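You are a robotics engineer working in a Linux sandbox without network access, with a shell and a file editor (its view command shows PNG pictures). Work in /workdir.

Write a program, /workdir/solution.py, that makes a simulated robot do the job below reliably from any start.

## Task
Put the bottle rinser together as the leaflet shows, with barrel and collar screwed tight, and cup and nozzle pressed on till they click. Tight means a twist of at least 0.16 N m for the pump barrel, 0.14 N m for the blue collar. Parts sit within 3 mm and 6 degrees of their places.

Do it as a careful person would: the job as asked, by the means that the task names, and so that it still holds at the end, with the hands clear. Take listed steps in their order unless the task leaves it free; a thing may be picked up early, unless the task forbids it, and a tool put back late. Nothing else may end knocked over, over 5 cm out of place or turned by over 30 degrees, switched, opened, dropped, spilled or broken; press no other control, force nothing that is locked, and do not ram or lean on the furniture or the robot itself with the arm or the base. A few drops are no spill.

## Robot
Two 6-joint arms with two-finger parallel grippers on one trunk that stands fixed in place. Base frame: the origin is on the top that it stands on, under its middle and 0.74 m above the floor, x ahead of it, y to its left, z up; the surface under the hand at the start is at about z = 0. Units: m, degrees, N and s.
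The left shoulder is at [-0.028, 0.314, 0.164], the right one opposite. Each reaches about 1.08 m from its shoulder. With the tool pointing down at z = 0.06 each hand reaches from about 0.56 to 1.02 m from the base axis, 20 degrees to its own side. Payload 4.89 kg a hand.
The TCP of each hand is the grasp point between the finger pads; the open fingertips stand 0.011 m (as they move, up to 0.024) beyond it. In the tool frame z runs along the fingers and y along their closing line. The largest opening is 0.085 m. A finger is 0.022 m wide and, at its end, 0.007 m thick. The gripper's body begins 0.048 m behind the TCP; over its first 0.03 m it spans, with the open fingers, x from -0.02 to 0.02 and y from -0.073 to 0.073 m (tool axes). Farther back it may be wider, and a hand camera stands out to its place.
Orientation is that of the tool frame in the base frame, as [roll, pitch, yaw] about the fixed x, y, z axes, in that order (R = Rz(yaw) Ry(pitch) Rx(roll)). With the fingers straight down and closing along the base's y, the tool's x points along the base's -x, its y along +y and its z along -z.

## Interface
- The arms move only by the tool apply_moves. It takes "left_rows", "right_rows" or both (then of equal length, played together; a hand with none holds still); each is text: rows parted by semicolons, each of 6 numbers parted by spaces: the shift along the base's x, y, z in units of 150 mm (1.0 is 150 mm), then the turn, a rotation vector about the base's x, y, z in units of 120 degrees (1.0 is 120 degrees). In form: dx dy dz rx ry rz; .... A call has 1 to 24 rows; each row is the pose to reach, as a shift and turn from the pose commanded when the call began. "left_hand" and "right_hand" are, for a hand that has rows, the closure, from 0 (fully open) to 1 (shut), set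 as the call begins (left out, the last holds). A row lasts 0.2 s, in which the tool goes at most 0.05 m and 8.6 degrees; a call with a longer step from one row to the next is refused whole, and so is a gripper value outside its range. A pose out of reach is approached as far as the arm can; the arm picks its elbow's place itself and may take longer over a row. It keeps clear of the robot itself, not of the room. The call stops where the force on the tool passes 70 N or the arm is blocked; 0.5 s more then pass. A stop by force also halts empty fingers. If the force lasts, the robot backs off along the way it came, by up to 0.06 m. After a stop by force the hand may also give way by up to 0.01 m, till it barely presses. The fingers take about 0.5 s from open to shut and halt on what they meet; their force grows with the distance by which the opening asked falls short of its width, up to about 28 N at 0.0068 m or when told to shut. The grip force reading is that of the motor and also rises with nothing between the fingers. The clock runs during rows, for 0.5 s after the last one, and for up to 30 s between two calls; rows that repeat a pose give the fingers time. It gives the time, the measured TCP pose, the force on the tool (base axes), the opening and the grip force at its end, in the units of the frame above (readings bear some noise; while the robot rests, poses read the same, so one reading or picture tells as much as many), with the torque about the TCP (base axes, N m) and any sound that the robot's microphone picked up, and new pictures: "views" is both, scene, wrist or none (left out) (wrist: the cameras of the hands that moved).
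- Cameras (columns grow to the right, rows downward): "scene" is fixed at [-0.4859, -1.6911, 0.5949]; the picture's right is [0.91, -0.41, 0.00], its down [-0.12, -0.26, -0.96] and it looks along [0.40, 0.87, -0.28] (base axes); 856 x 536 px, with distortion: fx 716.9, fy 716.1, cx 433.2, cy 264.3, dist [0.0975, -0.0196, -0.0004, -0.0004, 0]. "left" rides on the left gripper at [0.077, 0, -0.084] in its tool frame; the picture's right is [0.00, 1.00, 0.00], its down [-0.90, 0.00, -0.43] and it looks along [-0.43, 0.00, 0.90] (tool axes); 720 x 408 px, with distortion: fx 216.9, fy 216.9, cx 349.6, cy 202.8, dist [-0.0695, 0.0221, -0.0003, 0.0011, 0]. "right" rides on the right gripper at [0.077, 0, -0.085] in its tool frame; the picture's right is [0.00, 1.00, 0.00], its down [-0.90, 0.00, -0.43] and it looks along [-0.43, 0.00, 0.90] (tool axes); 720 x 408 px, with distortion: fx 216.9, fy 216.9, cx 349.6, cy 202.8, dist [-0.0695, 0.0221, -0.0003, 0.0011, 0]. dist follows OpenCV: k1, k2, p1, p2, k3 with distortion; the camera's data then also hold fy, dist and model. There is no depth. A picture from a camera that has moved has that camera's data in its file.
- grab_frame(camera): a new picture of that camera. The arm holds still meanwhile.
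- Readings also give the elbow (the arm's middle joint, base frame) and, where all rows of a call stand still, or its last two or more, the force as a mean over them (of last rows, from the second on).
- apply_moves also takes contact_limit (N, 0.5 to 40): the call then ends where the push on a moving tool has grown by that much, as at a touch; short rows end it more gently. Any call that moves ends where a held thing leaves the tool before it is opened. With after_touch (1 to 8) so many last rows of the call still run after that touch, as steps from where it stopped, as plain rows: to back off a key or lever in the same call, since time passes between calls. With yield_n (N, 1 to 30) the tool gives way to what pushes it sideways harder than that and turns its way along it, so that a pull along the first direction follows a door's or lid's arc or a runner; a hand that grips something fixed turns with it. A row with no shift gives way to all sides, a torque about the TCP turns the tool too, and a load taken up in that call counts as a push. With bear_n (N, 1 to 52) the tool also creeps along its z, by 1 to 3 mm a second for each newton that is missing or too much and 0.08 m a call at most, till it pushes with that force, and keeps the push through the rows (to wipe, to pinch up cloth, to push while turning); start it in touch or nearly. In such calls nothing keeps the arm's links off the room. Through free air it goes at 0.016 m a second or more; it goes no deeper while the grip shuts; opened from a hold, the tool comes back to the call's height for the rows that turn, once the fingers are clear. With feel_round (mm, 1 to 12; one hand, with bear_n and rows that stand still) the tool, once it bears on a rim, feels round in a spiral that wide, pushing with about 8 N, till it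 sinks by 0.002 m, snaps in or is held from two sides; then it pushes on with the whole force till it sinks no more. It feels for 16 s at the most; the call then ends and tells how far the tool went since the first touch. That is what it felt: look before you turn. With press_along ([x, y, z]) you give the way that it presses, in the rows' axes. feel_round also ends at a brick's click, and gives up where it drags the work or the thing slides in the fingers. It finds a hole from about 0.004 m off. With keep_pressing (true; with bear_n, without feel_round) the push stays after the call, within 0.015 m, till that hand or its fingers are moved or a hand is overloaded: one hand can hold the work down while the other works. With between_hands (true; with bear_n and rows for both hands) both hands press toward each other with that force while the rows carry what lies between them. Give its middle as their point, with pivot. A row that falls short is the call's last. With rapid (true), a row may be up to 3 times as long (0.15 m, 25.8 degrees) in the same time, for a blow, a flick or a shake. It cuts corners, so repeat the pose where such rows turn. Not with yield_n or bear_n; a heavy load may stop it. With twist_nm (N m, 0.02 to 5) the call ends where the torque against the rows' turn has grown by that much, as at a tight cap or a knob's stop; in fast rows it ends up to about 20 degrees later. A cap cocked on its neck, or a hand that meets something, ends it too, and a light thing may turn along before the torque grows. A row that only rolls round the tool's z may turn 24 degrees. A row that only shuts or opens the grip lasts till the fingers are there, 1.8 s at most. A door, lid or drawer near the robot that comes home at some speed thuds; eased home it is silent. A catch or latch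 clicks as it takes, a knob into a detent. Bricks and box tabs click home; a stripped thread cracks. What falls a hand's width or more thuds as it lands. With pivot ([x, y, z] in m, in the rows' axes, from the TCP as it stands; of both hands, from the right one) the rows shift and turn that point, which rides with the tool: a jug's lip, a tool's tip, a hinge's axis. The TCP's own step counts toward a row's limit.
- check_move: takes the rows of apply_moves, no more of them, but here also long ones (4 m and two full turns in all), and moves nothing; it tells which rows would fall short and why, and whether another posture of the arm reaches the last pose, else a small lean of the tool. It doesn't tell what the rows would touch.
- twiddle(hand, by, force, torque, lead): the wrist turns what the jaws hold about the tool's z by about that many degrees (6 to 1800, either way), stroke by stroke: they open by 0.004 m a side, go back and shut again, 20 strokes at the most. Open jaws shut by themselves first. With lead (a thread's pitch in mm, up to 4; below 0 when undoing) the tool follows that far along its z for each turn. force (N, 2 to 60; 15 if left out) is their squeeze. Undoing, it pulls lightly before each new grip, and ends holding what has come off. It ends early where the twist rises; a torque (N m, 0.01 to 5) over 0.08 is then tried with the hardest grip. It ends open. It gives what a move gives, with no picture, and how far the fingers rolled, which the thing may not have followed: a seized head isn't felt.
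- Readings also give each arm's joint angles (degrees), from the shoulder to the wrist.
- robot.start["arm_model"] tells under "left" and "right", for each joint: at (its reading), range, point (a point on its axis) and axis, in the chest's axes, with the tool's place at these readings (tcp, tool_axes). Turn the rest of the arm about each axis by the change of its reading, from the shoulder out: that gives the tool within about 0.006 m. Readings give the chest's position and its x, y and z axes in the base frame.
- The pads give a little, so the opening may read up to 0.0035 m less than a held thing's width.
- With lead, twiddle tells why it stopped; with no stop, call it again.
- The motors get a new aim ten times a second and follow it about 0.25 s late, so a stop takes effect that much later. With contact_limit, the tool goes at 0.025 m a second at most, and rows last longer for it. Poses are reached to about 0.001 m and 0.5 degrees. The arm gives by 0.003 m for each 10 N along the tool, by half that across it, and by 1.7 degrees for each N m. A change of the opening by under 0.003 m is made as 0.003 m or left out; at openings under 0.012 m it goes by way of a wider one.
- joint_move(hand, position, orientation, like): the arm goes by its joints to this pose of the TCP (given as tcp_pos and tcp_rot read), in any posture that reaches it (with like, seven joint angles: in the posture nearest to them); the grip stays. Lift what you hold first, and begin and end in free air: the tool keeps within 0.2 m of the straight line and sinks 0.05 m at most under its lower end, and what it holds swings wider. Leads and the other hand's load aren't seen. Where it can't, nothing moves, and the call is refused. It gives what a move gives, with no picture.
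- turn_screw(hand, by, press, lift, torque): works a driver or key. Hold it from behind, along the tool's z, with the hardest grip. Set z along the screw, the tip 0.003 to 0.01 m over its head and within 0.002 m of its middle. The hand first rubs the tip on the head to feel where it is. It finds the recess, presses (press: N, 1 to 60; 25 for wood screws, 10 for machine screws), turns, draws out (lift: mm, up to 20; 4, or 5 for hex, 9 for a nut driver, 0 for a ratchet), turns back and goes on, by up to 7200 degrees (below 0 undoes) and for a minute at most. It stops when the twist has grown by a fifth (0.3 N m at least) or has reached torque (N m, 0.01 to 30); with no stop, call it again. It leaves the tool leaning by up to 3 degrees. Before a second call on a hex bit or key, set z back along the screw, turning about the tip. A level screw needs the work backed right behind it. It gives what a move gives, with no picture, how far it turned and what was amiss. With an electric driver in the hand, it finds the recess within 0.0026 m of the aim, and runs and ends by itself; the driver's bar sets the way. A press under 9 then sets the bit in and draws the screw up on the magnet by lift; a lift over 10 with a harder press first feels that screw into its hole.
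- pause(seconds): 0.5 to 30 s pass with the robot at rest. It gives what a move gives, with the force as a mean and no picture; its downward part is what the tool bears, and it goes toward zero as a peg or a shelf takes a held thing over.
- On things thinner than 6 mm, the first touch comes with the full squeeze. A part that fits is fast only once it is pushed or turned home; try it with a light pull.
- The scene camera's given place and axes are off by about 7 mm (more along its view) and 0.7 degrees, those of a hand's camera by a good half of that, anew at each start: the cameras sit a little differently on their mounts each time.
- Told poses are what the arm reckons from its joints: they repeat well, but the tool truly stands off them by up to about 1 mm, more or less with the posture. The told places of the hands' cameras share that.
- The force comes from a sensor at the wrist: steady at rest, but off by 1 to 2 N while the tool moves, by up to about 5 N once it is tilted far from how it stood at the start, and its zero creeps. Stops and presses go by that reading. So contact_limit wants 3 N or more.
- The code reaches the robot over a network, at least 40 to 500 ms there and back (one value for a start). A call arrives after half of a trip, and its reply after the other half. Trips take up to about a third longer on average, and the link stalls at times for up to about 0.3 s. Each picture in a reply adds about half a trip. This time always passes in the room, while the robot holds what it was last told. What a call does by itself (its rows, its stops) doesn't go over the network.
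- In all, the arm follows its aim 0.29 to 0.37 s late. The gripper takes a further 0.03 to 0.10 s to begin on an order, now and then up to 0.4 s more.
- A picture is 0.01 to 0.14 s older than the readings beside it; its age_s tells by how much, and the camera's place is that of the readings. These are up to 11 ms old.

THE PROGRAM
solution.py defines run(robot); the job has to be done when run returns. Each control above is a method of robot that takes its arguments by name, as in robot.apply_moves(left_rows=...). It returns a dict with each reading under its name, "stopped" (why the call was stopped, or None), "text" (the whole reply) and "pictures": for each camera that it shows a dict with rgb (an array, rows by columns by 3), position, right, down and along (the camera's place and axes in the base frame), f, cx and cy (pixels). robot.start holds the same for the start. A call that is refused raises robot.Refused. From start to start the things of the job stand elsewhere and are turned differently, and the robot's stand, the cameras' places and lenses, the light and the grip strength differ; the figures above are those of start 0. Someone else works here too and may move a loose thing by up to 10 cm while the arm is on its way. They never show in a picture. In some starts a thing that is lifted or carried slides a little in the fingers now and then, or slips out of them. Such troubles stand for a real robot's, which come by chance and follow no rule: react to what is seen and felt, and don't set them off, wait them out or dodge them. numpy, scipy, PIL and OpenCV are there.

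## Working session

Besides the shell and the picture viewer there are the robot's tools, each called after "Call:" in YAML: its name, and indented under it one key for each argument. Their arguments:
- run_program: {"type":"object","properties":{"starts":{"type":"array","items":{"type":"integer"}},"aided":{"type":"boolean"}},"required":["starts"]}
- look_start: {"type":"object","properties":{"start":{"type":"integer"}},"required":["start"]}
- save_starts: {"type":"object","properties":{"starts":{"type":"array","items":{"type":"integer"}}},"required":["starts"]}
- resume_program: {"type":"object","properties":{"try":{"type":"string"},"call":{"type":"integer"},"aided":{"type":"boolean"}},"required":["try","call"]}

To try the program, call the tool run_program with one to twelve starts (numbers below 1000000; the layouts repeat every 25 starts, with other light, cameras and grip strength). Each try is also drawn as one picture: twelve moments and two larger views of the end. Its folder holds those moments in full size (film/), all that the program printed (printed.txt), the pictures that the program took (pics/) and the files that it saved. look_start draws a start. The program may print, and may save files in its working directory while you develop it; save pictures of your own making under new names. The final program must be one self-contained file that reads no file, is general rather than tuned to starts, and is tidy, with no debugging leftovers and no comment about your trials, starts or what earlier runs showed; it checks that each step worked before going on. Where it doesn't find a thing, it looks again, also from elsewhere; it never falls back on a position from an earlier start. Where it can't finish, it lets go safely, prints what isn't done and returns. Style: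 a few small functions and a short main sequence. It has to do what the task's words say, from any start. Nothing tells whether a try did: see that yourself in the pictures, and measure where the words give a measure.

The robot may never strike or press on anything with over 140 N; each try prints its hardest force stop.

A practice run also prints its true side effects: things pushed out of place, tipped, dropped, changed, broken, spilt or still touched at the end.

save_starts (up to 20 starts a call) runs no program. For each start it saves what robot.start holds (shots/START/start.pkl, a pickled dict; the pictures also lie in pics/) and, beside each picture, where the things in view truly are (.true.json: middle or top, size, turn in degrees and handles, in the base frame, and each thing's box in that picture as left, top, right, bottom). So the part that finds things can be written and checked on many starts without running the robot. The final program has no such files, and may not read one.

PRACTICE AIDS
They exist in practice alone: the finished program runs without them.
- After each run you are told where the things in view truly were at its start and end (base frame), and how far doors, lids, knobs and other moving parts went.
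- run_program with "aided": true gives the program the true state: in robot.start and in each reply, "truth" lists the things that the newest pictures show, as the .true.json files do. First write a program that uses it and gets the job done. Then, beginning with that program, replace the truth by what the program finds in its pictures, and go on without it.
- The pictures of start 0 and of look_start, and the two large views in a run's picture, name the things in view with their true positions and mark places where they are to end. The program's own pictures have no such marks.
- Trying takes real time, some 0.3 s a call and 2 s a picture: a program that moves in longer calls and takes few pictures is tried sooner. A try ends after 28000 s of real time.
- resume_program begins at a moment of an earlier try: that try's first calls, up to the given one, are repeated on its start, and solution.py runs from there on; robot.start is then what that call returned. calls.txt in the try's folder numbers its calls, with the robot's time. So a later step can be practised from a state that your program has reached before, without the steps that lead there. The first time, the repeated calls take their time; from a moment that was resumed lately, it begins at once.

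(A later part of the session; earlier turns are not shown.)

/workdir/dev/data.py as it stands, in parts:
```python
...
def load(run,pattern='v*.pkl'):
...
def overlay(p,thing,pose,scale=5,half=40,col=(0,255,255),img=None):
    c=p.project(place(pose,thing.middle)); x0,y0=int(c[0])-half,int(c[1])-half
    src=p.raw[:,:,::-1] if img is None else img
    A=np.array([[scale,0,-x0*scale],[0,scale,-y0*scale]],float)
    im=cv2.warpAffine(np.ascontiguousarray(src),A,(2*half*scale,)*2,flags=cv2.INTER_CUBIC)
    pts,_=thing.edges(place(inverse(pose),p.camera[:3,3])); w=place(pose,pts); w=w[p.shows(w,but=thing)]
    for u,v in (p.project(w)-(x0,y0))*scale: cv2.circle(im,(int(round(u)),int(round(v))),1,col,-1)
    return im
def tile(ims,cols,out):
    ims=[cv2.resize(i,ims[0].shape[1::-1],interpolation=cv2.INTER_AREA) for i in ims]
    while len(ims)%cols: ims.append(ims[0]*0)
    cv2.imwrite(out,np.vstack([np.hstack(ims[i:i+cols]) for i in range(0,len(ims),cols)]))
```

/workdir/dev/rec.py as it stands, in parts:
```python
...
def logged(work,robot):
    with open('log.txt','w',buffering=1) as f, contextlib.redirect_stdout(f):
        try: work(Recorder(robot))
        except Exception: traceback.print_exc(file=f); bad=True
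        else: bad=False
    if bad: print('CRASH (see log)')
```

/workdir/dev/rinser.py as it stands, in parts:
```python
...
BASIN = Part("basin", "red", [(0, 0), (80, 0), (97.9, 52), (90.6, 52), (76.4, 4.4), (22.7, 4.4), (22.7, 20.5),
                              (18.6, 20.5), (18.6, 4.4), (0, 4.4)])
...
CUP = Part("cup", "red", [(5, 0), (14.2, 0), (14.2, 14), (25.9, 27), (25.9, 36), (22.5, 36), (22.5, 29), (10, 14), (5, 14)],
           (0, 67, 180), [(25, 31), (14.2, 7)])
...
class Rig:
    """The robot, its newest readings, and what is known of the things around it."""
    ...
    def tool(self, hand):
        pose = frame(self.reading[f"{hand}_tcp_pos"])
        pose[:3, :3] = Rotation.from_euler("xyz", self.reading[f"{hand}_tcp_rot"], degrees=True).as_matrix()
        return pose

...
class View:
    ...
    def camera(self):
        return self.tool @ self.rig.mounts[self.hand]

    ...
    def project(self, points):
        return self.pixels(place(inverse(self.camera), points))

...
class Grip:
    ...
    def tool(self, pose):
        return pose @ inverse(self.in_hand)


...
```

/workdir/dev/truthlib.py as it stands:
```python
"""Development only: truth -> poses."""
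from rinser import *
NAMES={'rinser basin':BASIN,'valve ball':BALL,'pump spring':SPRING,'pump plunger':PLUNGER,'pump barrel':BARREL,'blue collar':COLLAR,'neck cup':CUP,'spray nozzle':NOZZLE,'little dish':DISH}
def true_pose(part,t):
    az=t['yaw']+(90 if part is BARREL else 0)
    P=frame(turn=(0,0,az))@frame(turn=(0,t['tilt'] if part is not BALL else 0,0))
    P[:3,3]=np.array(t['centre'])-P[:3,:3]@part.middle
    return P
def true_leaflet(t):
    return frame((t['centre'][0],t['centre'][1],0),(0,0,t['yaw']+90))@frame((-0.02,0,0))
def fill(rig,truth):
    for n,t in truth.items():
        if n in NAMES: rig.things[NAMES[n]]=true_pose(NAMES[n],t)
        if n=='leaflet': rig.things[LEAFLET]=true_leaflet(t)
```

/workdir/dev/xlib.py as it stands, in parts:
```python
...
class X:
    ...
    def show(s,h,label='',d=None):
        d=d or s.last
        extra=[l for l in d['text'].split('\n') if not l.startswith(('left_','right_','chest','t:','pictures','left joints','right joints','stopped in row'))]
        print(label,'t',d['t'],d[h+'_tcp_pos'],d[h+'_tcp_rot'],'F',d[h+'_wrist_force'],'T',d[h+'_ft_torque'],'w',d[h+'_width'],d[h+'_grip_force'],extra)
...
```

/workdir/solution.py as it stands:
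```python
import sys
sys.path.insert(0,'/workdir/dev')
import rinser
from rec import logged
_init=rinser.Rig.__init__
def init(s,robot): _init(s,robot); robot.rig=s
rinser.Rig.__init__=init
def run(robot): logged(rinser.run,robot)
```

```bash
cd /workdir/dev; export OMP_NUM_THREADS=1; cat > /tmp/v1.py <<'EOF'
import sys; sys.path.insert(0,'/workdir/dev')
from data import *
from rinser import *
ims=[]
for run,pats in (('019_start72','v09[0-3]*'),('019_start73','v09[6-9]*'),('019_start70','v09[4-7]*'),('019_start78','v1[01][0-2,9]*')):
    rig,pics=load(run,pats)
    if '78' in run: pics=[p for p in pics if int(os.path.basename(p.file)[1:4])>=109]
    for p in pics[:4]:
        B=p.rig.things[BASIN]
        nz='70' in run or '78' in run
        c=p.project(B[:3,3]+(0.16 if nz else 0.02)*Z); d=np.linalg.norm(p.camera[:3,3]-B[:3,3]-(0.16 if nz else 0.02)*Z)
        half=int(217*(0.055 if nz else 0.11)/d); sc=400/(2*half)
        A=np.array([[sc,0,-(c[0]-half)*sc],[0,sc,-(c[1]-half)*sc]])
        ims.append(cv2.warpAffine(np.ascontiguousarray(p.raw[:,:,::-1]),A,(400,400),flags=cv2.INTER_CUBIC))
        t=p.truth['nozzle' if nz else 'cup'] if ('nozzle' if nz else 'cup') in p.truth else None
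    print(run,[k for k in p.truth], B[:3,3].round(3))
    for k,v in p.truth.items():
        if ('nozzle' if nz else 'cup') in k: print(v)
tile(ims,4,'/tmp/o.png')
EOF
python /tmp/v1.py
```

```text
019_start72 ['rinser basin', 'valve ball', 'pump spring', 'pump plunger', 'pump barrel', 'blue collar', 'neck cup', 'spray nozzle', 'leaflet', 'little dish'] [ 0.354 -0.093  0.   ]
{'name': 'neck cup', 'centre': [0.379, -0.123, 0.026], 'size': [0.052, 0.052, 0.036], 'yaw': -134.0, 'tilt': 67, 'foot_top_z': [-0.012, 0.064]}
019_start73 ['rinser basin', 'valve ball', 'pump spring', 'pump plunger', 'pump barrel', 'blue collar', 'neck cup', 'spray nozzle', 'leaflet', 'little dish'] [0.238 0.007 0.   ]
{'name': 'neck cup', 'centre': [0.271, -0.03, 0.026], 'size': [0.052, 0.052, 0.036], 'yaw': -124.0, 'tilt': 67, 'foot_top_z': [-0.01, 0.062]}
019_start70 ['rinser basin', 'valve ball', 'pump spring', 'pump plunger', 'pump barrel', 'blue collar', 'neck cup', 'spray nozzle', 'leaflet', 'little dish'] [ 0.267 -0.053  0.   ]
{'name': 'spray nozzle', 'centre': [0.281, -0.041, 0.168], 'size': [0.019, 0.019, 0.052], 'yaw': -7.0, 'tilt': 48, 'foot_top_z': [0.141, 0.196]}
019_start78 ['rinser basin', 'valve ball', 'pump spring', 'pump plunger', 'pump barrel', 'blue collar', 'neck cup', 'spray nozzle', 'leaflet', 'little dish', 'cartridge'] [ 0.243 -0.17   0.   ]
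{'name': 'spray nozzle', 'centre': [0.257, -0.158, 0.169], 'size': [0.019, 0.019, 0.052], 'yaw': 99.0, 'tilt': 47, 'foot_top_z': [0.141, 0.196]}
```

View /tmp/o.png

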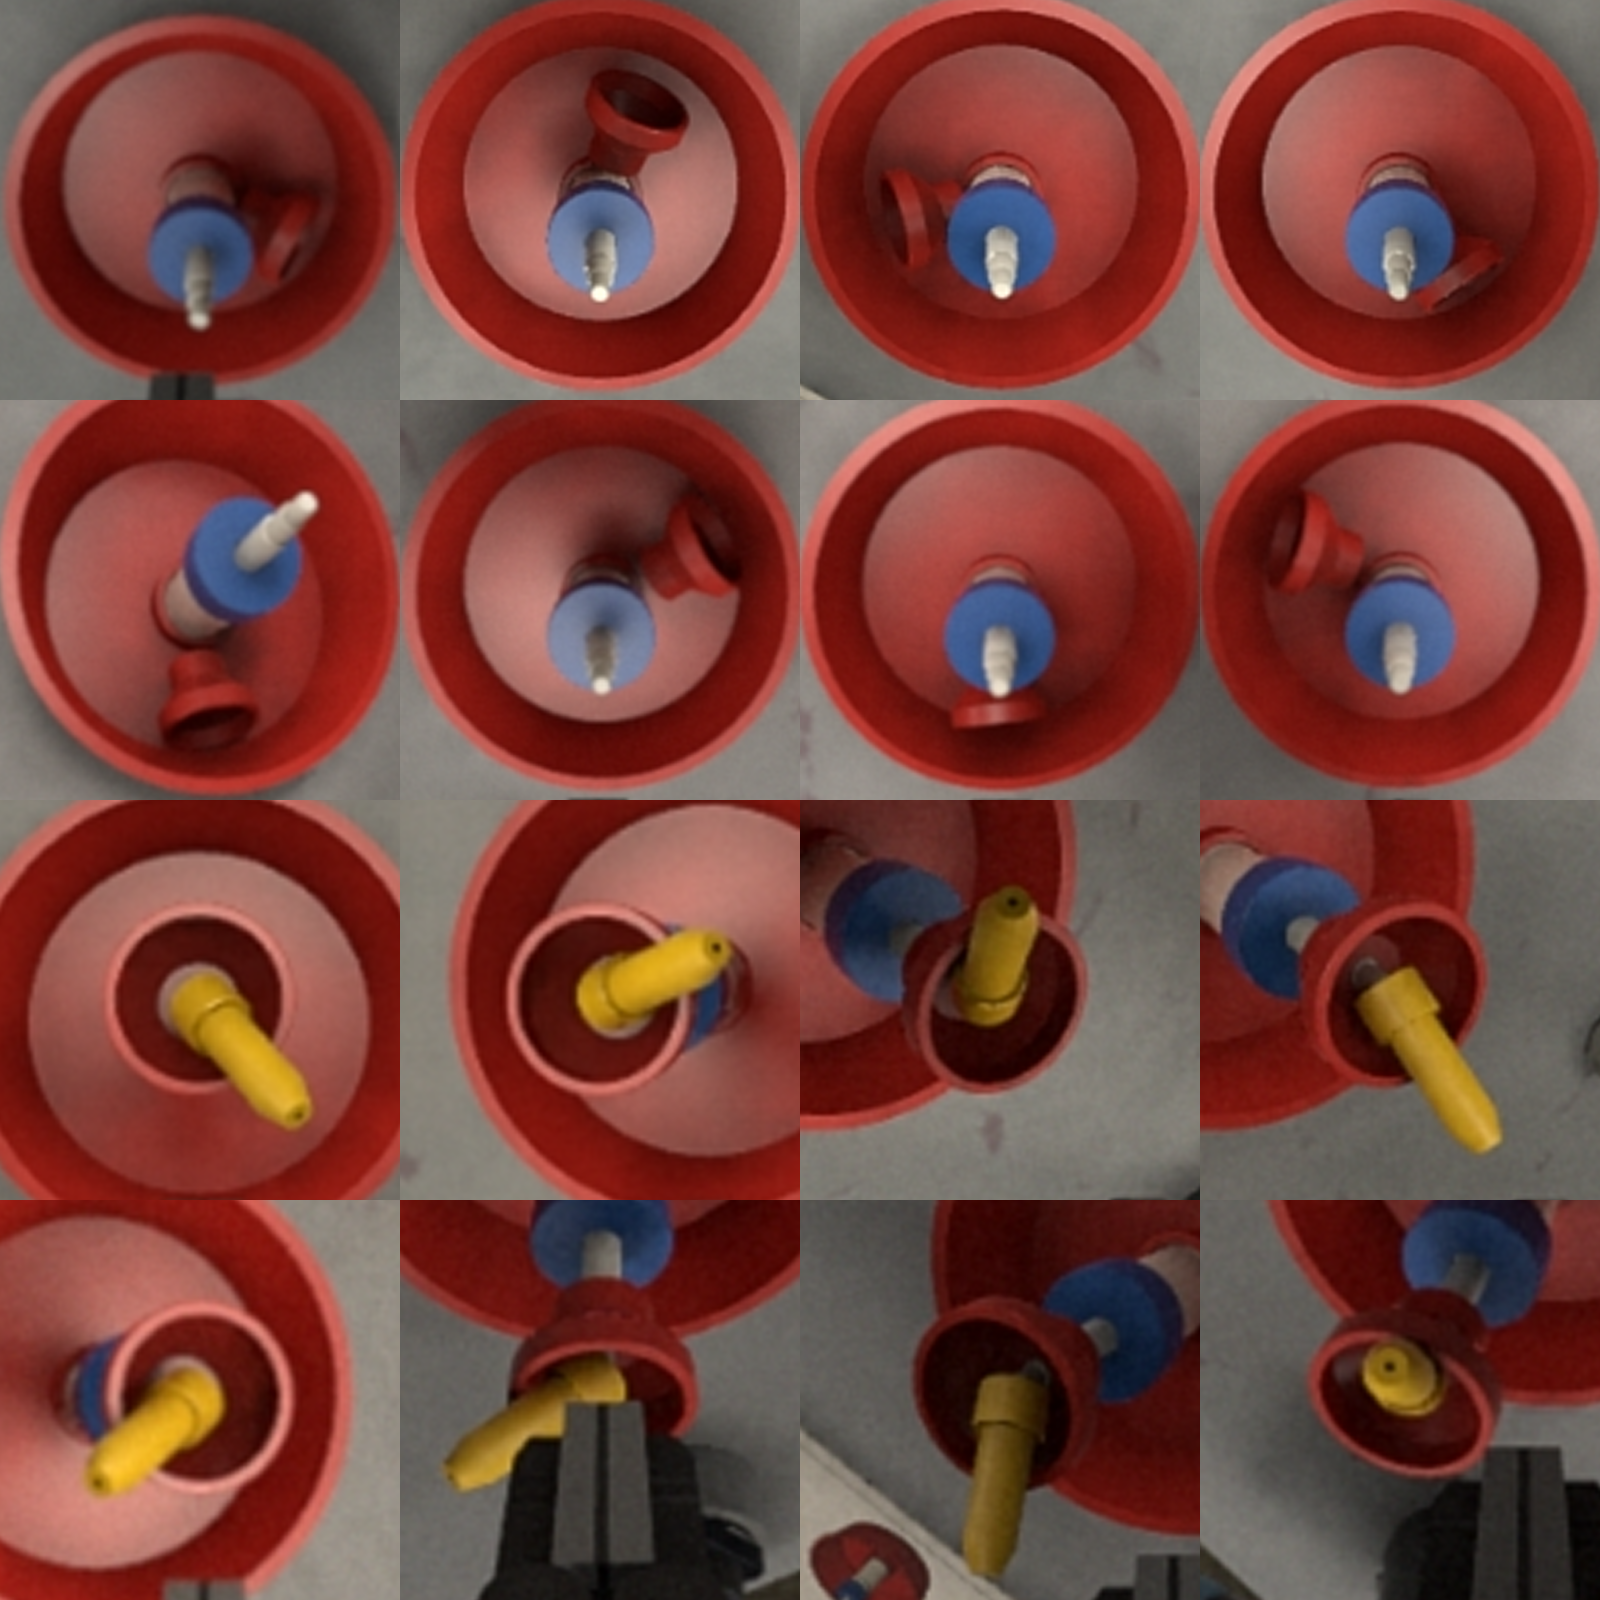

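```bash
cd /workdir/dev; export OMP_NUM_THREADS=1; python world.py q 0 17 2>&1 | tail -5; cat > rimtest.py <<'EOF'
"""Development only: every second run presses the cup on its rim."""
import sys,os
sys.path.insert(0,'/workdir/dev')
import rinser as M
from rec import logged
_init=M.Rig.__init__
def init(s,robot): _init(s,robot); robot.rig=s
M.Rig.__init__=init
def slot():
    for k in range(100):
        try: os.close(os.open(f'/workdir/dev/slots/{k}',os.O_CREAT|os.O_EXCL)); return k
        except FileExistsError: pass
    return 0
_press=M.press
def work(robot):
    k=slot(); print('slot',k)
    if k%2: M.press=lambda rig,hand,pushes:_press(rig,hand,(12,) if pushes==(12,24) else pushes)
    M.run(robot)
def run(robot): logged(work,robot)
EOF
rm -rf slots; mkdir slots; cp rimtest.py ../solution.py
```

```text
0 sim 873.5 calls 399 pics 69 cpu 24 moves 19
17 sim 734.5 calls 333 pics 65 cpu 9 moves 18
```

Call:
run_program:
  starts: [92,93,94,95,96,97,98,99,100,101,102,103]
  aided: true

```text
start 92: the program ran to its end; ended at 933 s after 361 calls; force stops 0; side effects: none; picture: runs/022_start92/film.png
truly, at the start (base frame, m): rinser basin middle [0.204, 0.011, 0.026], turned 83.0 degrees; valve ball middle [-0.048, 0.079, 0.008], turned -95.0 degrees; pump spring middle [0.235, -0.14, 0.03], turned 121.0 degrees; pump plunger middle [0.112, 0.157, 0.041], turned -28.0 degrees; pump barrel middle [0.247, 0.197, 0.017], turned 114.0 degrees; blue collar middle [0.134, -0.148, 0.01], turned -178.0 degrees; neck cup middle [0.229, -0.282, 0.018], turned 172.0 degrees; leaflet middle [0.423, -0.274, 0.133], turned -90.0 degrees
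truly, at the end (base frame, m): rinser basin middle [0.206, 0.011, 0.026], turned 84.0 degrees; pump barrel middle [0.206, 0.011, 0.048], turned 63.0 degrees; blue collar middle [0.206, 0.011, 0.086], turned -74.0 degrees; neck cup middle [0.206, 0.011, 0.144], turned -178.0 degrees; spray nozzle middle [0.206, 0.011, 0.166], turned 133.0 degrees; little dish middle [0.11, 0.22, 0.004], turned -90.0 degrees; leaflet middle [0.423, -0.274, 0.133], turned -90.0 degrees

start 93: the program ran to its end; ended at 938 s after 342 calls; force stops 0; side effects: none; picture: runs/022_start93/film.png
truly, at the start (base frame, m): rinser basin middle [0.306, -0.159, 0.026], turned -106.0 degrees; valve ball middle [0.251, 0.012, 0.008], turned -26.0 degrees; pump spring middle [0.596, 0.109, 0.03], turned -179.0 degrees; pump plunger middle [0.399, 0.016, 0.041], turned -23.0 degrees; pump barrel middle [0.543, -0.146, 0.017], turned 70.0 degrees; blue collar middle [0.313, -0.445, 0.01], turned 60.0 degrees; neck cup middle [0.187, -0.391, 0.018], turned 90.0 degrees; spray nozzle middle [0.425, -0.32, 0.008], turned -102.0 degrees; leaflet middle [0.65, -0.412, 0.133], turned -94.0 degrees; little dish middle [0.31, 0.12, 0.004], turned -90.0 degrees
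truly, at the end (base frame, m): rinser basin middle [0.31, -0.156, 0.026], turned -104.0 degrees; pump plunger middle [0.31, -0.156, 0.112], turned -35.0 degrees; pump barrel middle [0.31, -0.156, 0.048], turned 17.0 degrees; blue collar middle [0.31, -0.156, 0.086], turned -137.0 degrees; neck cup middle [0.31, -0.156, 0.144], turned 107.0 degrees; spray nozzle middle [0.31, -0.156, 0.166], turned -96.0 degrees; little dish middle [0.31, 0.12, 0.004], turned -90.0 degrees

start 94: the program ran to its end; ended at 1054 s after 403 calls; force stops 0; side effects: none; picture: runs/022_start94/film.png
truly, at the start (base frame, m): rinser basin middle [0.095, -0.164, 0.026], turned -88.0 degrees; valve ball middle [0.273, 0.158, 0.008], turned -98.0 degrees; pump spring middle [0.228, 0.243, 0.03], turned -138.0 degrees; pump plunger middle [0.196, 0.073, 0.041], turned -72.0 degrees; pump barrel middle [0.315, 0.0, 0.017], turned 7.0 degrees; blue collar middle [0.329, -0.149, 0.01], turned -121.0 degrees; neck cup middle [0.294, -0.235, 0.018], turned 52.0 degrees; leaflet middle [0.51, -0.262, 0.133], turned -98.0 degrees
truly, at the end (base frame, m): rinser basin middle [0.096, -0.161, 0.026], turned -82.0 degrees; valve ball middle [0.096, -0.162, 0.019], turned -150.0 degrees; pump spring middle [0.096, -0.161, 0.041], turned -153.0 degrees; pump plunger middle [0.096, -0.161, 0.112], turned 50.0 degrees; pump barrel middle [0.096, -0.161, 0.048], turned 36.0 degrees; blue collar middle [0.096, -0.161, 0.086], turned 170.0 degrees; neck cup middle [0.096, -0.161, 0.144], turned 99.0 degrees; spray nozzle middle [0.096, -0.161, 0.166], turned -76.0 degrees

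start 95: the simulator could not run this start; take another

start 96: the program ran to its end; ended at 846 s after 330 calls; force stops 0; side effects: none; picture: runs/022_start96/film.png
truly, at the start (base frame, m): rinser basin middle [0.17, -0.152, 0.026], turned -18.0 degrees; valve ball middle [0.494, -0.029, 0.008], turned -123.0 degrees; pump spring middle [0.316, 0.034, 0.03], turned -83.0 degrees; pump plunger middle [0.137, 0.046, 0.041], turned -13.0 degrees; pump barrel middle [0.407, -0.094, 0.017], turned -9.0 degrees; blue collar middle [0.336, -0.437, 0.01], turned -159.0 degrees; neck cup middle [0.229, -0.403, 0.018], turned 44.0 degrees; spray nozzle middle [0.329, -0.075, 0.008], turned 103.0 degrees; leaflet middle [0.594, -0.337, 0.133], turned -99.0 degrees; little dish middle [0.26, 0.17, 0.004], turned -90.0 degrees
truly, at the end (base frame, m): rinser basin middle [0.173, -0.154, 0.026], turned -22.0 degrees; pump plunger middle [0.173, -0.154, 0.112], turned -30.0 degrees; pump barrel middle [0.173, -0.154, 0.048], turned 5.0 degrees; blue collar middle [0.173, -0.154, 0.086], turned -19.0 degrees; neck cup middle [0.173, -0.154, 0.144], turned 41.0 degrees; spray nozzle middle [0.173, -0.154, 0.166], turned -80.0 degrees

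start 97: the program ran to its end; ended at 970 s after 384 calls; force stops 0; side effects: none; picture: runs/022_start97/film.png
truly, at the start (base frame, m): rinser basin middle [0.349, -0.089, 0.026], turned -82.0 degrees; valve ball middle [0.38, 0.05, 0.008], turned 44.0 degrees; pump spring middle [0.086, -0.031, 0.03], turned 22.0 degrees; pump plunger middle [0.19, 0.201, 0.041], turned -149.0 degrees; pump barrel middle [0.244, 0.085, 0.017], turned 159.0 degrees; blue collar middle [0.187, -0.249, 0.01], turned -112.0 degrees; neck cup middle [0.442, -0.303, 0.018], turned 85.0 degrees; spray nozzle middle [0.184, -0.01, 0.008], turned -164.0 degrees; leaflet middle [0.609, -0.294, 0.133], turned -95.0 degrees; little dish middle [0.26, 0.17, 0.004], turned -90.0 degrees
truly, at the end (base frame, m): rinser basin middle [0.351, -0.089, 0.026], turned -78.0 degrees; pump plunger middle [0.351, -0.089, 0.112], turned -179.0 degrees; pump barrel middle [0.351, -0.089, 0.048], turned 13.0 degrees; blue collar middle [0.351, -0.089, 0.086], turned 79.0 degrees; neck cup middle [0.351, -0.089, 0.144], turned 103.0 degrees; spray nozzle middle [0.351, -0.089, 0.166], turned 156.0 degrees; leaflet middle [0.609, -0.294, 0.133], turned -95.0 degrees; little dish middle [0.26, 0.17, 0.004], turned -90.0 degrees

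start 98: the program ran to its end; ended at 946 s after 334 calls; force stops 0; side effects: none; picture: runs/022_start98/film.png
truly, at the start (base frame, m): rinser basin middle [0.237, 0.01, 0.026], turned -173.0 degrees; valve ball middle [0.152, 0.208, 0.008], turned -157.0 degrees; pump spring middle [0.103, 0.105, 0.03], turned 1.0 degrees; pump plunger middle [0.358, 0.324, 0.041], turned 175.0 degrees; pump barrel middle [0.0, 0.276, 0.017], turned -179.0 degrees; blue collar middle [0.215, -0.294, 0.01], turned -18.0 degrees; neck cup middle [0.087, -0.153, 0.018], turned -157.0 degrees; spray nozzle middle [-0.023, -0.257, 0.008], turned -174.0 degrees; leaflet middle [0.509, -0.202, 0.133], turned -96.0 degrees
truly, at the end (base frame, m): rinser basin middle [0.237, 0.006, 0.026], turned -172.0 degrees; pump barrel middle [0.237, 0.006, 0.048], turned -75.0 degrees; blue collar middle [0.237, 0.006, 0.086], turned 161.0 degrees; neck cup middle [0.237, 0.006, 0.144], turned -131.0 degrees; spray nozzle middle [0.237, 0.006, 0.166], turned 128.0 degrees; leaflet middle [0.509, -0.202, 0.133], turned -96.0 degrees; little dish middle [0.16, 0.27, 0.004], turned -90.0 degrees

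start 99: the program ran to its end; ended at 862 s after 349 calls; force stops 0; side effects: none; picture: runs/022_start99/film.png
truly, at the start (base frame, m): rinser basin middle [0.258, -0.119, 0.026], turned 146.0 degrees; valve ball middle [0.26, 0.086, 0.008], turned 171.0 degrees; pump spring middle [0.327, 0.342, 0.03], turned -15.0 degrees; pump barrel middle [0.169, 0.19, 0.017], turned 102.0 degrees; blue collar middle [0.377, -0.347, 0.01], turned 166.0 degrees; neck cup middle [0.23, -0.384, 0.018], turned 44.0 degrees; spray nozzle middle [0.387, -0.537, 0.008], turned -78.0 degrees; leaflet middle [0.588, -0.361, 0.133], turned -96.0 degrees; little dish middle [0.26, 0.17, 0.004], turned -90.0 degrees
truly, at the end (base frame, m): rinser basin middle [0.264, -0.124, 0.026], turned 142.0 degrees; pump plunger middle [0.264, -0.124, 0.112], turned -63.0 degrees; pump barrel middle [0.264, -0.124, 0.048], turned -87.0 degrees; blue collar middle [0.264, -0.124, 0.086], turned -147.0 degrees; neck cup middle [0.264, -0.124, 0.144], turned 61.0 degrees; spray nozzle middle [0.264, -0.124, 0.166], turned 130.0 degrees

start 100: the program ran to its end; ended at 1080 s after 427 calls; force stops 0; side effects: none; picture: runs/022_start100/film.png
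truly, at the start (base frame, m): rinser basin middle [0.049, -0.182, 0.026], turned -106.0 degrees; valve ball middle [0.146, 0.007, 0.008], turned 70.0 degrees; pump spring middle [0.275, -0.22, 0.03], turned -16.0 degrees; pump plunger middle [0.096, 0.022, 0.041], turned 71.0 degrees; pump barrel middle [0.173, 0.241, 0.017], turned 110.0 degrees; blue collar middle [0.26, -0.553, 0.01], turned -150.0 degrees; neck cup middle [0.221, -0.348, 0.018], turned 131.0 degrees; spray nozzle middle [-0.054, -0.462, 0.008], turned 70.0 degrees; leaflet middle [0.432, -0.289, 0.133], turned -93.0 degrees
truly, at the end (base frame, m): rinser basin middle [0.051, -0.183, 0.026], turned -103.0 degrees; pump plunger middle [0.051, -0.183, 0.112], turned 146.0 degrees; pump barrel middle [0.051, -0.183, 0.048], turned 52.0 degrees; blue collar middle [0.051, -0.183, 0.086], turned 16.0 degrees; neck cup middle [0.051, -0.183, 0.144], turned 129.0 degrees; spray nozzle middle [0.051, -0.183, 0.166], turned -34.0 degrees

start 101: the program ran to its end; ended at 880 s after 369 calls; force stops 0; side effects: none; picture: runs/022_start101/film.png
truly, at the start (base frame, m): rinser basin middle [0.386, -0.066, 0.026], turned 179.0 degrees; valve ball middle [0.185, -0.08, 0.008], turned -160.0 degrees; pump spring middle [0.522, 0.227, 0.03], turned 178.0 degrees; pump plunger middle [0.219, 0.074, 0.041], turned 151.0 degrees; pump barrel middle [0.596, 0.082, 0.017], turned -90.0 degrees; blue collar middle [0.302, -0.351, 0.01], turned 51.0 degrees; neck cup middle [0.415, -0.235, 0.018], turned -14.0 degrees; spray nozzle middle [0.339, -0.47, 0.008], turned 93.0 degrees; leaflet middle [0.642, -0.339, 0.133], turned -92.0 degrees; little dish middle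 [0.31, 0.12, 0.004], turned -90.0 degrees
truly, at the end (base frame, m): rinser basin middle [0.39, -0.068, 0.026], turned -176.0 degrees; pump plunger middle [0.39, -0.068, 0.112], turned 132.0 degrees; pump barrel middle [0.39, -0.068, 0.048], turned -9.0 degrees; blue collar middle [0.39, -0.068, 0.086], turned -120.0 degrees; neck cup middle [0.39, -0.068, 0.144], turned 0.0 degrees; spray nozzle middle [0.39, -0.068, 0.166], turned 79.0 degrees; little dish middle [0.31, 0.12, 0.004], turned -90.0 degrees; leaflet middle [0.642, -0.339, 0.133], turned -92.0 degrees

start 102: the program ran to its end; ended at 757 s after 309 calls; force stops 0; side effects: none; picture: runs/022_start102/film.png
truly, at the start (base frame, m): rinser basin middle [0.196, -0.024, 0.026], turned -87.0 degrees; valve ball middle [0.252, 0.214, 0.008], turned 27.0 degrees; pump spring middle [0.423, 0.318, 0.03], turned 69.0 degrees; pump plunger middle [0.238, 0.145, 0.041], turned 115.0 degrees; pump barrel middle [0.14, 0.147, 0.017], turned 3.0 degrees; blue collar middle [0.346, -0.164, 0.01], turned 8.0 degrees; neck cup middle [0.266, -0.176, 0.018], turned 56.0 degrees; spray nozzle middle [0.37, 0.033, 0.008], turned -52.0 degrees; leaflet middle [0.538, -0.194, 0.133], turned -94.0 degrees; little dish middle [0.21, 0.32, 0.004], turned -90.0 degrees
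truly, at the end (base frame, m): rinser basin middle [0.199, -0.024, 0.026], turned -89.0 degrees; valve ball middle [0.199, -0.023, 0.019], turned 18.0 degrees; pump plunger middle [0.199, -0.024, 0.112], turned 111.0 degrees; pump barrel middle [0.199, -0.024, 0.048], turned 86.0 degrees; blue collar middle [0.199, -0.024, 0.086], turned 81.0 degrees; neck cup middle [0.199, -0.024, 0.144], turned 88.0 degrees; spray nozzle middle [0.199, -0.024, 0.166], turned 108.0 degrees

start 103: the program ran to its end; ended at 893 s after 367 calls; force stops 0; side effects: none; picture: runs/022_start103/film.png
truly, at the start (base frame, m): rinser basin middle [0.243, -0.167, 0.026], turned -88.0 degrees; valve ball middle [0.14, 0.007, 0.008], turned 10.0 degrees; pump spring middle [0.209, 0.275, 0.03], turned -14.0 degrees; pump plunger middle [0.44, -0.067, 0.041], turned 48.0 degrees; pump barrel middle [0.281, 0.056, 0.017], turned -86.0 degrees; blue collar middle [0.24, -0.471, 0.01], turned 67.0 degrees; neck cup middle [0.354, -0.423, 0.018], turned 75.0 degrees; spray nozzle middle [0.245, -0.381, 0.008], turned 124.0 degrees
truly, at the end (base frame, m): rinser basin middle [0.246, -0.166, 0.026], turned -83.0 degrees; pump barrel middle [0.246, -0.166, 0.048], turned 67.0 degrees; blue collar middle [0.246, -0.166, 0.086], turned 6.0 degrees; neck cup middle [0.247, -0.166, 0.144], turned 147.0 degrees; spray nozzle middle [0.247, -0.166, 0.166], turned -17.0 degrees; leaflet middle [0.549, -0.34, 0.133], turned -93.0 degrees; little dish middle [0.21, 0.12, 0.004], turned -90.0 degrees
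```

```bash
cd /workdir; for d in runs/022_*; do [ -f $d/log.txt ] || continue; echo "== $d $(grep -E '^slot' $d/log.txt) $(grep -E '^stroke' $d/log.txt | awk '$3>0{printf "%s %s (%s, %s); ", $2,$3,$4,$5}') $(grep -E '^beside' $d/log.txt | awk '{printf "%s %.2f ", $2,$3}')"; grep -E "^press" $d/log.txt | tr '\n' ' '; echo; grep -E "Trying|Stopped|NOTE|Traceback" $d/log.txt | cut -c1-150; done; ls runs/022_start95; tail -5 runs/022_start95/log.txt
```

```text
== runs/022_start100 slot 7 barrel 0.54 (0.8, 0.3); collar 0.4 (0.1, 0.3);  ball 0.08 spring -0.16 
press 12 False 0.1684 press 24 True 0.1842 press 12 True 0.1898 press 24 True 0.1895 
== runs/022_start101 slot 1 barrel 0.35 (-2.0, -2.0); collar 0.38 (-0.9, -0.6);  ball -0.02 spring 0.04 
press 12 False 0.1681 press 24 True 0.1842 press 12 True 0.191 press 24 True 0.1899 
== runs/022_start102 slot 2 barrel 0.62 (-0.5, 0.0); collar 0.6 (0.0, 0.1);  ball 0.01 spring 0.26 
press 12 False 0.1679 press 24 False 0.1628 press 24 True 0.1842 press 12 True 0.191 press 24 True 0.1906 
== runs/022_start103 slot 9 barrel 0.68 (-0.1, -0.3); collar 0.48 (-1.0, -1.2);  ball 0.00 spring 0.34 
press 12 False 0.1681 press 24 True 0.1845 press 12 True 0.1907 press 24 True 0.1902 
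Trying again: the fingers did not close on the nozzle.
== runs/022_start92 slot 0 barrel 0.43 (-0.3, 0.5); collar 0.59 (-1.8, -1.8);  ball 0.06 spring 0.11 
press 12 False 0.1671 press 24 False 0.1607 press 24 True 0.1842 press 12 True 0.1908 press 24 True 0.1907 
Trying again: the barrel has slid in the fingers.
== runs/022_start93 slot 3 barrel 0.47 (-0.7, -0.7); collar 0.58 (-1.6, -1.5);  ball -0.02 spring 0.11 
press 12 False 0.1683 press 24 True 0.1835 press 12 False 0.194 press 24 True 0.1897 
== runs/022_start94 slot 5 barrel 0.28 (-2.3, -2.2); barrel 0.34 (-4.2, -4.6); collar 0.59 (-0.9, -1.7);  ball 0.06 spring 0.45 
press 12 False 0.168 press 24 True 0.1844 press 12 True 0.1906 press 24 True 0.1903 
Trying again: the nozzle has slid in the fingers.
Trying again: the nozzle has slipped out of the fingers.
Trying again: the plunger has slid in the fingers.
== runs/022_start96 slot 8 barrel 0.6 (-0.3, -0.4); collar 0.64 (-0.2, 0.3);  ball -0.01 spring 0.02 
press 12 False 0.1583 press 24 True 0.157 press 12 True 0.1915 press 24 True 0.1911 
== runs/022_start97 slot 6 barrel 0.43 (-0.3, 0.3); collar 0.44 (-0.7, -0.5);  ball -0.00 spring 0.13 
press 12 False 0.1679 press 24 True 0.1639 press 12 True 0.1904 press 24 True 0.1895 
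Trying again: the fingers did not close on the barrel.
== runs/022_start98 slot 4 barrel 0.57 (-0.3, -0.2); collar 0.62 (-0.1, 0.3);  ball 0.03 spring 0.05 
press 12 False 0.1675 press 24 True 0.1639 press 12 False 0.1948 press 24 True 0.1903 
== runs/022_start99 slot 10 barrel 0.6 (-0.4, 0.1); collar 0.67 (-0.6, -0.8);  ball 0.00 spring 0.37 
press 12 False 0.1677 press 24 True 0.1663 press 12 True 0.1907 press 24 True 0.1902 
Trying again: the fingers did not close on the nozzle.ls: cannot access 'runs/022_start95': No such file or directory
tail: cannot open 'runs/022_start95/log.txt' for reading: No such file or directory
```

```bash
cd /workdir; grep -n "lowered barrel" runs/022_start94/log.txt; awk '/lowered barrel/{f=1} /on stack barrel/{f=0} f' runs/022_start94/log.txt | cut -c1-215 | sed -E 's/^ +//; s/stopped in row/STOP/' | head -60
```

```text
114:lowered barrel True -0.0
lowered barrel True -0.0
#153 t=430.4 r {'bear_n': 12} pos=[0.0956, -0.163, 0.0874] rot=[-179.9, -0.1, 36.4] F=[-2.1, -3.0, 11.8] T=[-0.07, 0.01, 0.01] w=0.0334  
#154 t=435.6 r {'bear_n': 12, 'twist_nm': 0.25} pos=[0.096, -0.1627, 0.086] rot=[-180.0, 0.1, -131.3] F=[-2.9, -3.0, 12.1] T=[-0.16, -0.01, 0.03] w=0.0334  
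#155 t=440.6 r {'bear_n': 12, 'twist_nm': 0.25} pos=[0.0961, -0.1624, 0.0846] rot=[-179.9, -0.1, 68.5] F=[-2.1, -4.4, 12.3] T=[-0.01, 0.11, 0.02] w=0.0334  
stroke barrel 0 6.2 6.2
#157 t=443.5 r {'right_hand': 0.459} pos=[0.0961, -0.1624, 0.0847] rot=[-179.9, -0.1, 68.4] F=[0.2, -0.4, 0.1] T=[0.04, 0.03, -0.01] w=0.0464  
#160 t=455.5 r {'right_hand': 1.0} pos=[0.0962, -0.1621, 0.0852] rot=[-179.8, -0.1, 35.9] F=[-0.6, 0.0, -0.4] T=[-0.06, -0.08, -0.01] w=0.0338  
#161 t=457.1 r {'bear_n': 12} pos=[0.0962, -0.162, 0.0851] rot=[-179.8, 0.0, 35.9] F=[-3.0, -3.3, 11.4] T=[-0.09, -0.09, 0.0] w=0.0338  
#162 t=462.3 r {'bear_n': 12, 'twist_nm': 0.25} pos=[0.0957, -0.1618, 0.0836] rot=[-179.8, -0.1, -131.6] F=[-2.4, -2.7, 12.1] T=[-0.03, 0.01, 0.02] w=0.0338  
#163 t=467.3 r {'bear_n': 12, 'twist_nm': 0.25} pos=[0.0964, -0.1612, 0.0822] rot=[-179.7, 0.0, 68.2] F=[-1.6, 0.1, 12.2] T=[0.1, -0.14, 0.04] w=0.0338  
stroke barrel 0 3.3 3.8
#165 t=470.1 r {'right_hand': 0.459} pos=[0.096, -0.1626, 0.0818] rot=[-179.7, 0.0, 68.2] F=[-0.3, -0.5, -0.9] T=[0.04, -0.04, -0.02] w=0.0456  
#168 t=482.7 r {'right_hand': 1.0} pos=[0.0955, -0.1629, 0.0816] rot=[-179.9, -0.1, 36.0] F=[0.3, -0.8, -0.8] T=[0.01, -0.03, -0.01] w=0.0338  
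#169 t=484.3 r {'bear_n': 12} pos=[0.0955, -0.1628, 0.0816] rot=[-179.9, 0.0, 36.0] F=[-1.8, -3.7, 11.1] T=[-0.07, 0.06, -0.01] w=0.0338  
#170 t=489.5 r {'bear_n': 12, 'twist_nm': 0.25} pos=[0.0971, -0.1611, 0.0801] rot=[-179.9, 0.1, -131.9] F=[2.2, -2.5, 10.9] T=[-0.03, 0.07, 0.03] w=0.0338  
#171 t=494.5 r {'bear_n': 12, 'twist_nm': 0.25} pos=[0.096, -0.1627, 0.0787] rot=[-179.8, 0.0, 68.2] F=[-1.5, -3.2, 9.9] T=[0.03, 0.06, 0.02] w=0.0338  
stroke barrel 0 0.4 0.3
#173 t=497.3 r {'right_hand': 0.459} pos=[0.096, -0.1627, 0.0786] rot=[-179.8, 0.0, 68.1] F=[0.9, -0.5, 0.9] T=[0.04, 0.12, -0.01] w=0.0456  
#176 t=509.4 r {'right_hand': 1.0} pos=[0.0958, -0.1622, 0.0789] rot=[-179.7, 0.1, 36.0] F=[0.7, -1.1, -0.6] T=[0.04, -0.01, -0.02] w=0.0338  
#177 t=510.9 r {'bear_n': 12} pos=[0.0958, -0.162, 0.0789] rot=[-179.7, 0.1, 36.0] F=[-2.0, -4.0, 11.1] T=[-0.03, 0.0, -0.04] w=0.0338  
#178 t=514.5 r {'bear_n': 12, 'twist_nm': 0.25} pos=[0.0956, -0.1609, 0.0781] rot=[-179.7, 0.2, -52.6] F=[-1.1, -1.1, 0.6] T=[0.04, -0.04, -0.11] w=0.0338  STOP 12 (right hand): the torque grew by th
#179 t=516.1 r {'bear_n': 12} pos=[0.0956, -0.1608, 0.0781] rot=[-179.7, 0.2, -52.5] F=[-3.2, -3.6, 12.6] T=[-0.09, -0.06, -0.11] w=0.0338  
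#180 t=517.5 r {'bear_n': 12} pos=[0.0957, -0.1606, 0.0778] rot=[-179.8, 0.1, -54.3] F=[-3.0, -2.0, 11.1] T=[-0.26, -0.07, 0.23] w=0.0338  
#181 t=518.9 r {'bear_n': 12} pos=[0.0957, -0.1603, 0.0774] rot=[-179.6, 0.2, -56.1] F=[-2.1, -2.6, 8.9] T=[-0.03, -0.06, 0.21] w=0.0338  
#182 t=520.3 r {'bear_n': 12} pos=[0.0957, -0.16, 0.0771] rot=[-179.6, 0.1, -58.0] F=[-2.4, -2.9, 11.1] T=[-0.11, 0.06, 0.19] w=0.0334  
#183 t=521.7 r {'bear_n': 12} pos=[0.0959, -0.16, 0.0769] rot=[-179.6, 0.1, -60.0] F=[-2.0, 0.7, 10.6] T=[-0.17, 0.01, 0.18] w=0.0334  
#184 t=523.1 r {'bear_n': 12} pos=[0.0959, -0.1599, 0.0766] rot=[-179.5, 0.2, -62.2] F=[-2.3, 0.9, 11.3] T=[-0.19, 0.0, 0.14] w=0.0334  
#185 t=524.5 r {'bear_n': 12} pos=[0.096, -0.1598, 0.0764] rot=[-179.5, 0.3, -64.3] F=[-2.4, -0.4, 11.1] T=[-0.01, -0.02, 0.07] w=0.0331  
#186 t=526.0 r {'bear_n': 12} pos=[0.0958, -0.1595, 0.0762] rot=[-179.5, 0.4, -66.1] F=[-2.1, -0.4, 11.0] T=[-0.02, 0.03, 0.27] w=0.0331  
#187 t=527.4 r {'bear_n': 12} pos=[0.0959, -0.1594, 0.0762] rot=[-179.5, 0.4, -68.1] F=[-2.6, -0.9, 11.3] T=[-0.07, -0.04, 0.28] w=0.0327  
stroke barrel 0.28 -2.3 -2.2
#189 t=530.1 r {'right_hand': 0.459} pos=[0.0958, -0.1609, 0.0751] rot=[-179.5, 0.4, -68.5] F=[-0.4, 0.5, -0.2] T=[-0.1, -0.06, -0.01] w=0.046  
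#191 t=536.1 r {'right_hand': 1.0} pos=[0.0963, -0.1607, 0.0759] rot=[180.0, -0.2, 36.0] F=[-1.6, -0.4, -0.9] T=[0.07, -0.18, -0.01] w=0.0338  
#192 t=537.8 r {'bear_n': 12} pos=[0.0964, -0.1605, 0.0757] rot=[180.0, -0.1, 36.0] F=[-3.4, -4.0, 11.9] T=[-0.08, -0.05, -0.02] w=0.0338  
#193 t=539.0 r {'bear_n': 12, 'twist_nm': 0.25} pos=[0.0969, -0.1597, 0.0747] rot=[180.0, -0.2, 33.9] F=[-0.3, 0.4, -0.2] T=[0.02, -0.1, -0.04] w=0.0334  STOP 2 (right hand): the torque grew by the a
#194 t=540.6 r {'bear_n': 12} pos=[0.0969, -0.1597, 0.0747] rot=[179.9, -0.2, 33.8] F=[-2.8, -3.4, 12.1] T=[-0.13, -0.01, -0.05] w=0.0334  
#195 t=542.1 r {'bear_n': 12} pos=[0.0973, -0.1595, 0.0746] rot=[179.8, -0.2, 32.1] F=[-2.0, 0.0, 11.1] T=[-0.03, -0.05, 0.06] w=0.0331  
#196 t=543.5 r {'bear_n': 12} pos=[0.0974, -0.1595, 0.0743] rot=[179.9, -0.4, 30.3] F=[1.7, -0.9, 10.2] T=[-0.09, -0.18, 0.11] w=0.0331  
#197 t=544.9 r {'bear_n': 12} pos=[0.0973, -0.1595, 0.0742] rot=[179.9, -0.7, 28.6] F=[1.7, -1.4, 10.8] T=[0.03, -0.12, 0.29] w=0.0331  
#198 t=546.3 r {'bear_n': 12} pos=[0.0973, -0.1595, 0.0739] rot=[179.8, -0.4, 26.6] F=[1.9, -1.3, 11.7] T=[-0.1, 0.0, 0.29] w=0.0327  
#199 t=547.7 r {'bear_n': 12} pos=[0.0973, -0.1595, 0.0739] rot=[179.8, -0.5, 24.5] F=[1.6, -0.7, 11.1] T=[-0.13, -0.05, 0.29] w=0.0327  
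#200 t=549.1 r {'bear_n': 12} pos=[0.0974, -0.1596, 0.0738] rot=[179.9, -0.5, 22.5] F=[2.3, -1.3, 11.4] T=[-0.03, -0.02, 0.34] w=0.0327  
stroke barrel 0.34 -4.2 -4.6
#202 t=551.9 r {'right_hand': 0.459} pos=[0.0969, -0.1597, 0.0727] rot=[-179.8, -0.1, 22.0] F=[0.3, -0.1, -0.2] T=[-0.01, 0.02, -0.01] w=0.046  
[v040 #204]
review basin 0 0.72 [0.2 2.6 0. ] 0
```

```bash
cd /workdir; for s in 94; do grep -vE "^      " runs/022_start$s/log.txt | grep -B6 -A8 -E "Trying|beside spring" | cut -c1-150; done; grep -vE "^      " runs/022_start96/log.txt | tail -18; grep -A8 "grip cup" runs/022_start96/log.txt | cut -c1-200
```

```text
spot plunger 0.76 [0.195 0.073 0.041]
spot spring 0.62 [0.228 0.243 0.03 ]
spot dish 0.12 [0.16  0.17  0.004]
move nozzle right ['left', 'right'] slant 45 0.038 0 (array([0.435, 0.085, 0.   ]), 0)
review nozzle 0 0.66 [ 0.5 -0.5  0. ] 94
grip nozzle False 0.65 0.69 -6.5 [0.6 0.  5.5]
Trying again: the nozzle has slid in the fingers.
Trying again: the nozzle has slipped out of the fingers.
search nozzle 0.41 (array([0.404, 0.119, 0.008]), 94)
review ball 0 0.58 [-1.6  1.   0. ] 0
review nozzle 0 0.76 [-1.1 -0.6  0. ] 94
move nozzle right ['left', 'right'] slant 45 0.038 0 (array([0.435, 0.085, 0.   ]), 0)
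review nozzle 0 0.75 [ 0.4 -0.7 -0. ] 94
grip nozzle False 0.83 0.83 -2.7 [-0.8  0.   1. ]
set down nozzle [0.1 0.1 0.3]
review barrel 0 0.2 [1.2 0.6 0. ] 90
--
move spring right ['left', 'right'] slant 0 0.048 0 None
review dish 0 0.24 [-0.2  1.2  0. ] 0
review dish 0.13 0.24 [-0.2  1.2  0. ] 0
review spring 0 0.76 [ 2.6 -1.5  0. ] 0
review basin 0 0.66 [ 0.1  0.2 -0. ] 0
lowered spring False -0.1
beside spring 0.4537019953604673
move plunger right ['left', 'right'] slant 0 0.036 0 None
review dish 0 0.27 [ 2.7 -1.4  0. ] 0
review dish 0.13 0.27 [ 2.7 -1.8 -0. ] 0
review plunger 0 0.83 [0.3 0.3 0. ] 0
review basin 0 0.7 [-0.1 -0.3  0. ] 0
grip plunger True 0.43 0.48 0.0 [0.  0.  5.4]
Trying again: the plunger has slid in the fingers.
grip plunger True 0.54 0.54 0.0 [0.  0.  3.1]
set down plunger [ 0.6 -0.4  0.1]
review basin 0 0.48 [0.3 0.5 0. ] 0
review plunger 0 0.75 [0.3 0.4 0. ] 0
move plunger right ['left', 'right'] slant 0 0.036 0 None
review basin 0 0.59 [-0.4 -0.3  0. ] 0
review collar 0 0.76 [-0.1 -0.6 -0. ] 0
review plunger 0 0.85 [-0.2 -0.5  0. ] 0
grip cup True 0.35 0.35 -0.0 [ 0.   0.  -0.3]
lowered cup False -4.5
press 12 False 0.1583
press 24 True 0.157
review basin 0 0.64 [-0.1  0.  -0. ] 0
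on stack cup [np.float32(0.92), np.float32(0.92), np.float32(0.47), np.float32(0.45)]
move nozzle left ['left', 'right'] slant 0 0.038 0 None
review nozzle 0 0.79 [-0.3 -0.7  0. ] 0
review basin 0 0.62 [-0.1 -0.3  0. ] 0
grip nozzle True 0.64 0.64 0.0 [0. 0. 0.]
lowered nozzle True 7.2
lowered nozzle True 3.6
lowered nozzle True -0.7
press 12 True 0.1915
press 24 True 0.1911
review basin 0 0.56 [ 0.1 -0.1  0. ] 0
on stack nozzle [np.float32(0.83), np.float32(0.8), np.float32(0.8), np.float32(0.55)]
The rinser is put together.
grip cup True 0.35 0.35 -0.0 [ 0.   0.  -0.3]
      #294 t=762.5 l {'contact_limit': 3.5} pos=[0.1722, -0.1547, 0.1647] rot=[179.8, -0.2, 52.0] F=[-1.0, 0.2, -0.1] T=[-0.04, -0.11, 0.02] w=0.0501  
lowered cup False -4.5
      #295 t=764.5 l {'bear_n': 12} pos=[0.1725, -0.1551, 0.1583] rot=[179.9, -0.2, 52.0] F=[-2.1, 1.5, 10.7] T=[0.16, -0.11, 0.0] w=0.0501  
press 12 False 0.1583
      #296 t=766.6 l {'bear_n': 24} pos=[0.1728, -0.1555, 0.157] rot=[179.8, -0.1, 52.0] F=[-2.6, 2.7, 22.6] T=[0.16, -0.08, 0.0] w=0.0501 ['heard: snap'] 
press 24 True 0.157
      #298 t=769.5 l {'left_hand': 0.271} pos=[0.1726, -0.1552, 0.1571] rot=[179.9, -0.2, 52.0] F=[-0.5, 0.4, 0.1] T=[-0.06, -0.06, -0.01] w=0.0619  
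      [v061 #300]
```

```bash
cd /workdir; grep -B16 "grip cup" runs/022_start96/log.txt | cut -c1-200; cat > /tmp/v2.py <<'EOF'
import sys; sys.path.insert(0,'/workdir/dev')
from data import *
from rinser import *
ims=[]
for run,pat in (('022_start96','v060*'),('022_start98','v0*cup*')):
    rig,pics=load(run,pat)
    for p in pics:
        if not p.rig.held: continue
        g=p.rig.held[p.hand]
        ims.append(overlay(p,CUP,p.tool@g.in_hand,scale=3,half=110))
        print(run,p.file,p.fresh.get('neck cup'),p.tool[:3,3])
tile(ims,2,'/tmp/o.png')
EOF
cd dev; python /tmp/v2.py
```

```text
      #266 t=690.5 r {'bear_n': 12} pos=[0.1726, -0.1542, 0.1087] rot=[-179.9, -0.5, -69.2] F=[-2.0, -1.7, 12.3] T=[-0.08, 0.1, -0.09] w=0.0456  
      #267 t=691.8 r {'bear_n': 12} pos=[0.1727, -0.154, 0.1087] rot=[-179.9, -0.5, -69.7] F=[-1.7, -2.1, 12.3] T=[-0.05, 0.06, 0.64] w=0.0456  
stroke collar 0.64 -0.2 0.3
      #269 t=694.3 r {'right_hand': 0.325} pos=[0.1728, -0.1549, 0.1087] rot=[-179.9, -0.5, -71.1] F=[0.8, 0.2, 0.5] T=[-0.06, 0.11, -0.01] w=0.0577  
      [v057 #271]
review basin 0 0.66 [ 1.4 -0.1 -0. ] 0
on stack collar [np.float32(0.87), np.float32(0.88), np.float32(0.86), np.float32(0.61)]
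move cup left ['left', 'right'] slant 0 0.074 0 None
      #275 t=712.0 l {'left_hand': 0.129} pos=[0.2291, -0.4022, 0.1202] rot=[-179.9, 0.0, 45.1] F=[-0.2, -0.1, 1.0] T=[0.03, -0.02, 0.0] w=0.0745  
      [v058 #277]
      [v059 #279]
review cup 0 0.85 [0.1 0.1 0. ] 0
      #281 t=727.1 l {'contact_limit': 5} pos=[0.2285, -0.4034, 0.0401] rot=[-180.0, 0.0, 44.7] F=[-0.7, 0.3, 0.4] T=[-0.04, -0.09, 0.02] w=0.0745  
      #283 t=730.2 l {'left_hand': 1.0} pos=[0.2284, -0.4033, 0.0412] rot=[179.9, 0.0, 45.2] F=[-0.9, 0.1, 2.6] T=[-0.03, -0.15, 0.02] w=0.0521  
      [v060 #291]
review basin 0 0.65 [-0.3 -0.1  0. ] 0
grip cup True 0.35 0.35 -0.0 [ 0.   0.  -0.3]
022_start96 /workdir/runs/022_start96/v060_l_cup.pkl {'name': 'neck cup', 'centre': [0.174, -0.154, 0.196], 'size': [0.052, 0.052, 0.036], 'yaw': 37.0, 'tilt': 0, 'foot_top_z': [0.178, 0.214]} [ 0.1732 -0.1541  0.2091]
022_start98 /workdir/runs/022_start98/v057_l_cup.pkl {'name': 'neck cup', 'centre': [0.237, 0.006, 0.186], 'size': [0.052, 0.052, 0.036], 'yaw': -133.0, 'tilt': 0, 'foot_top_z': [0.168, 0.204]} [0.2367 0.0061 0.2084]
```

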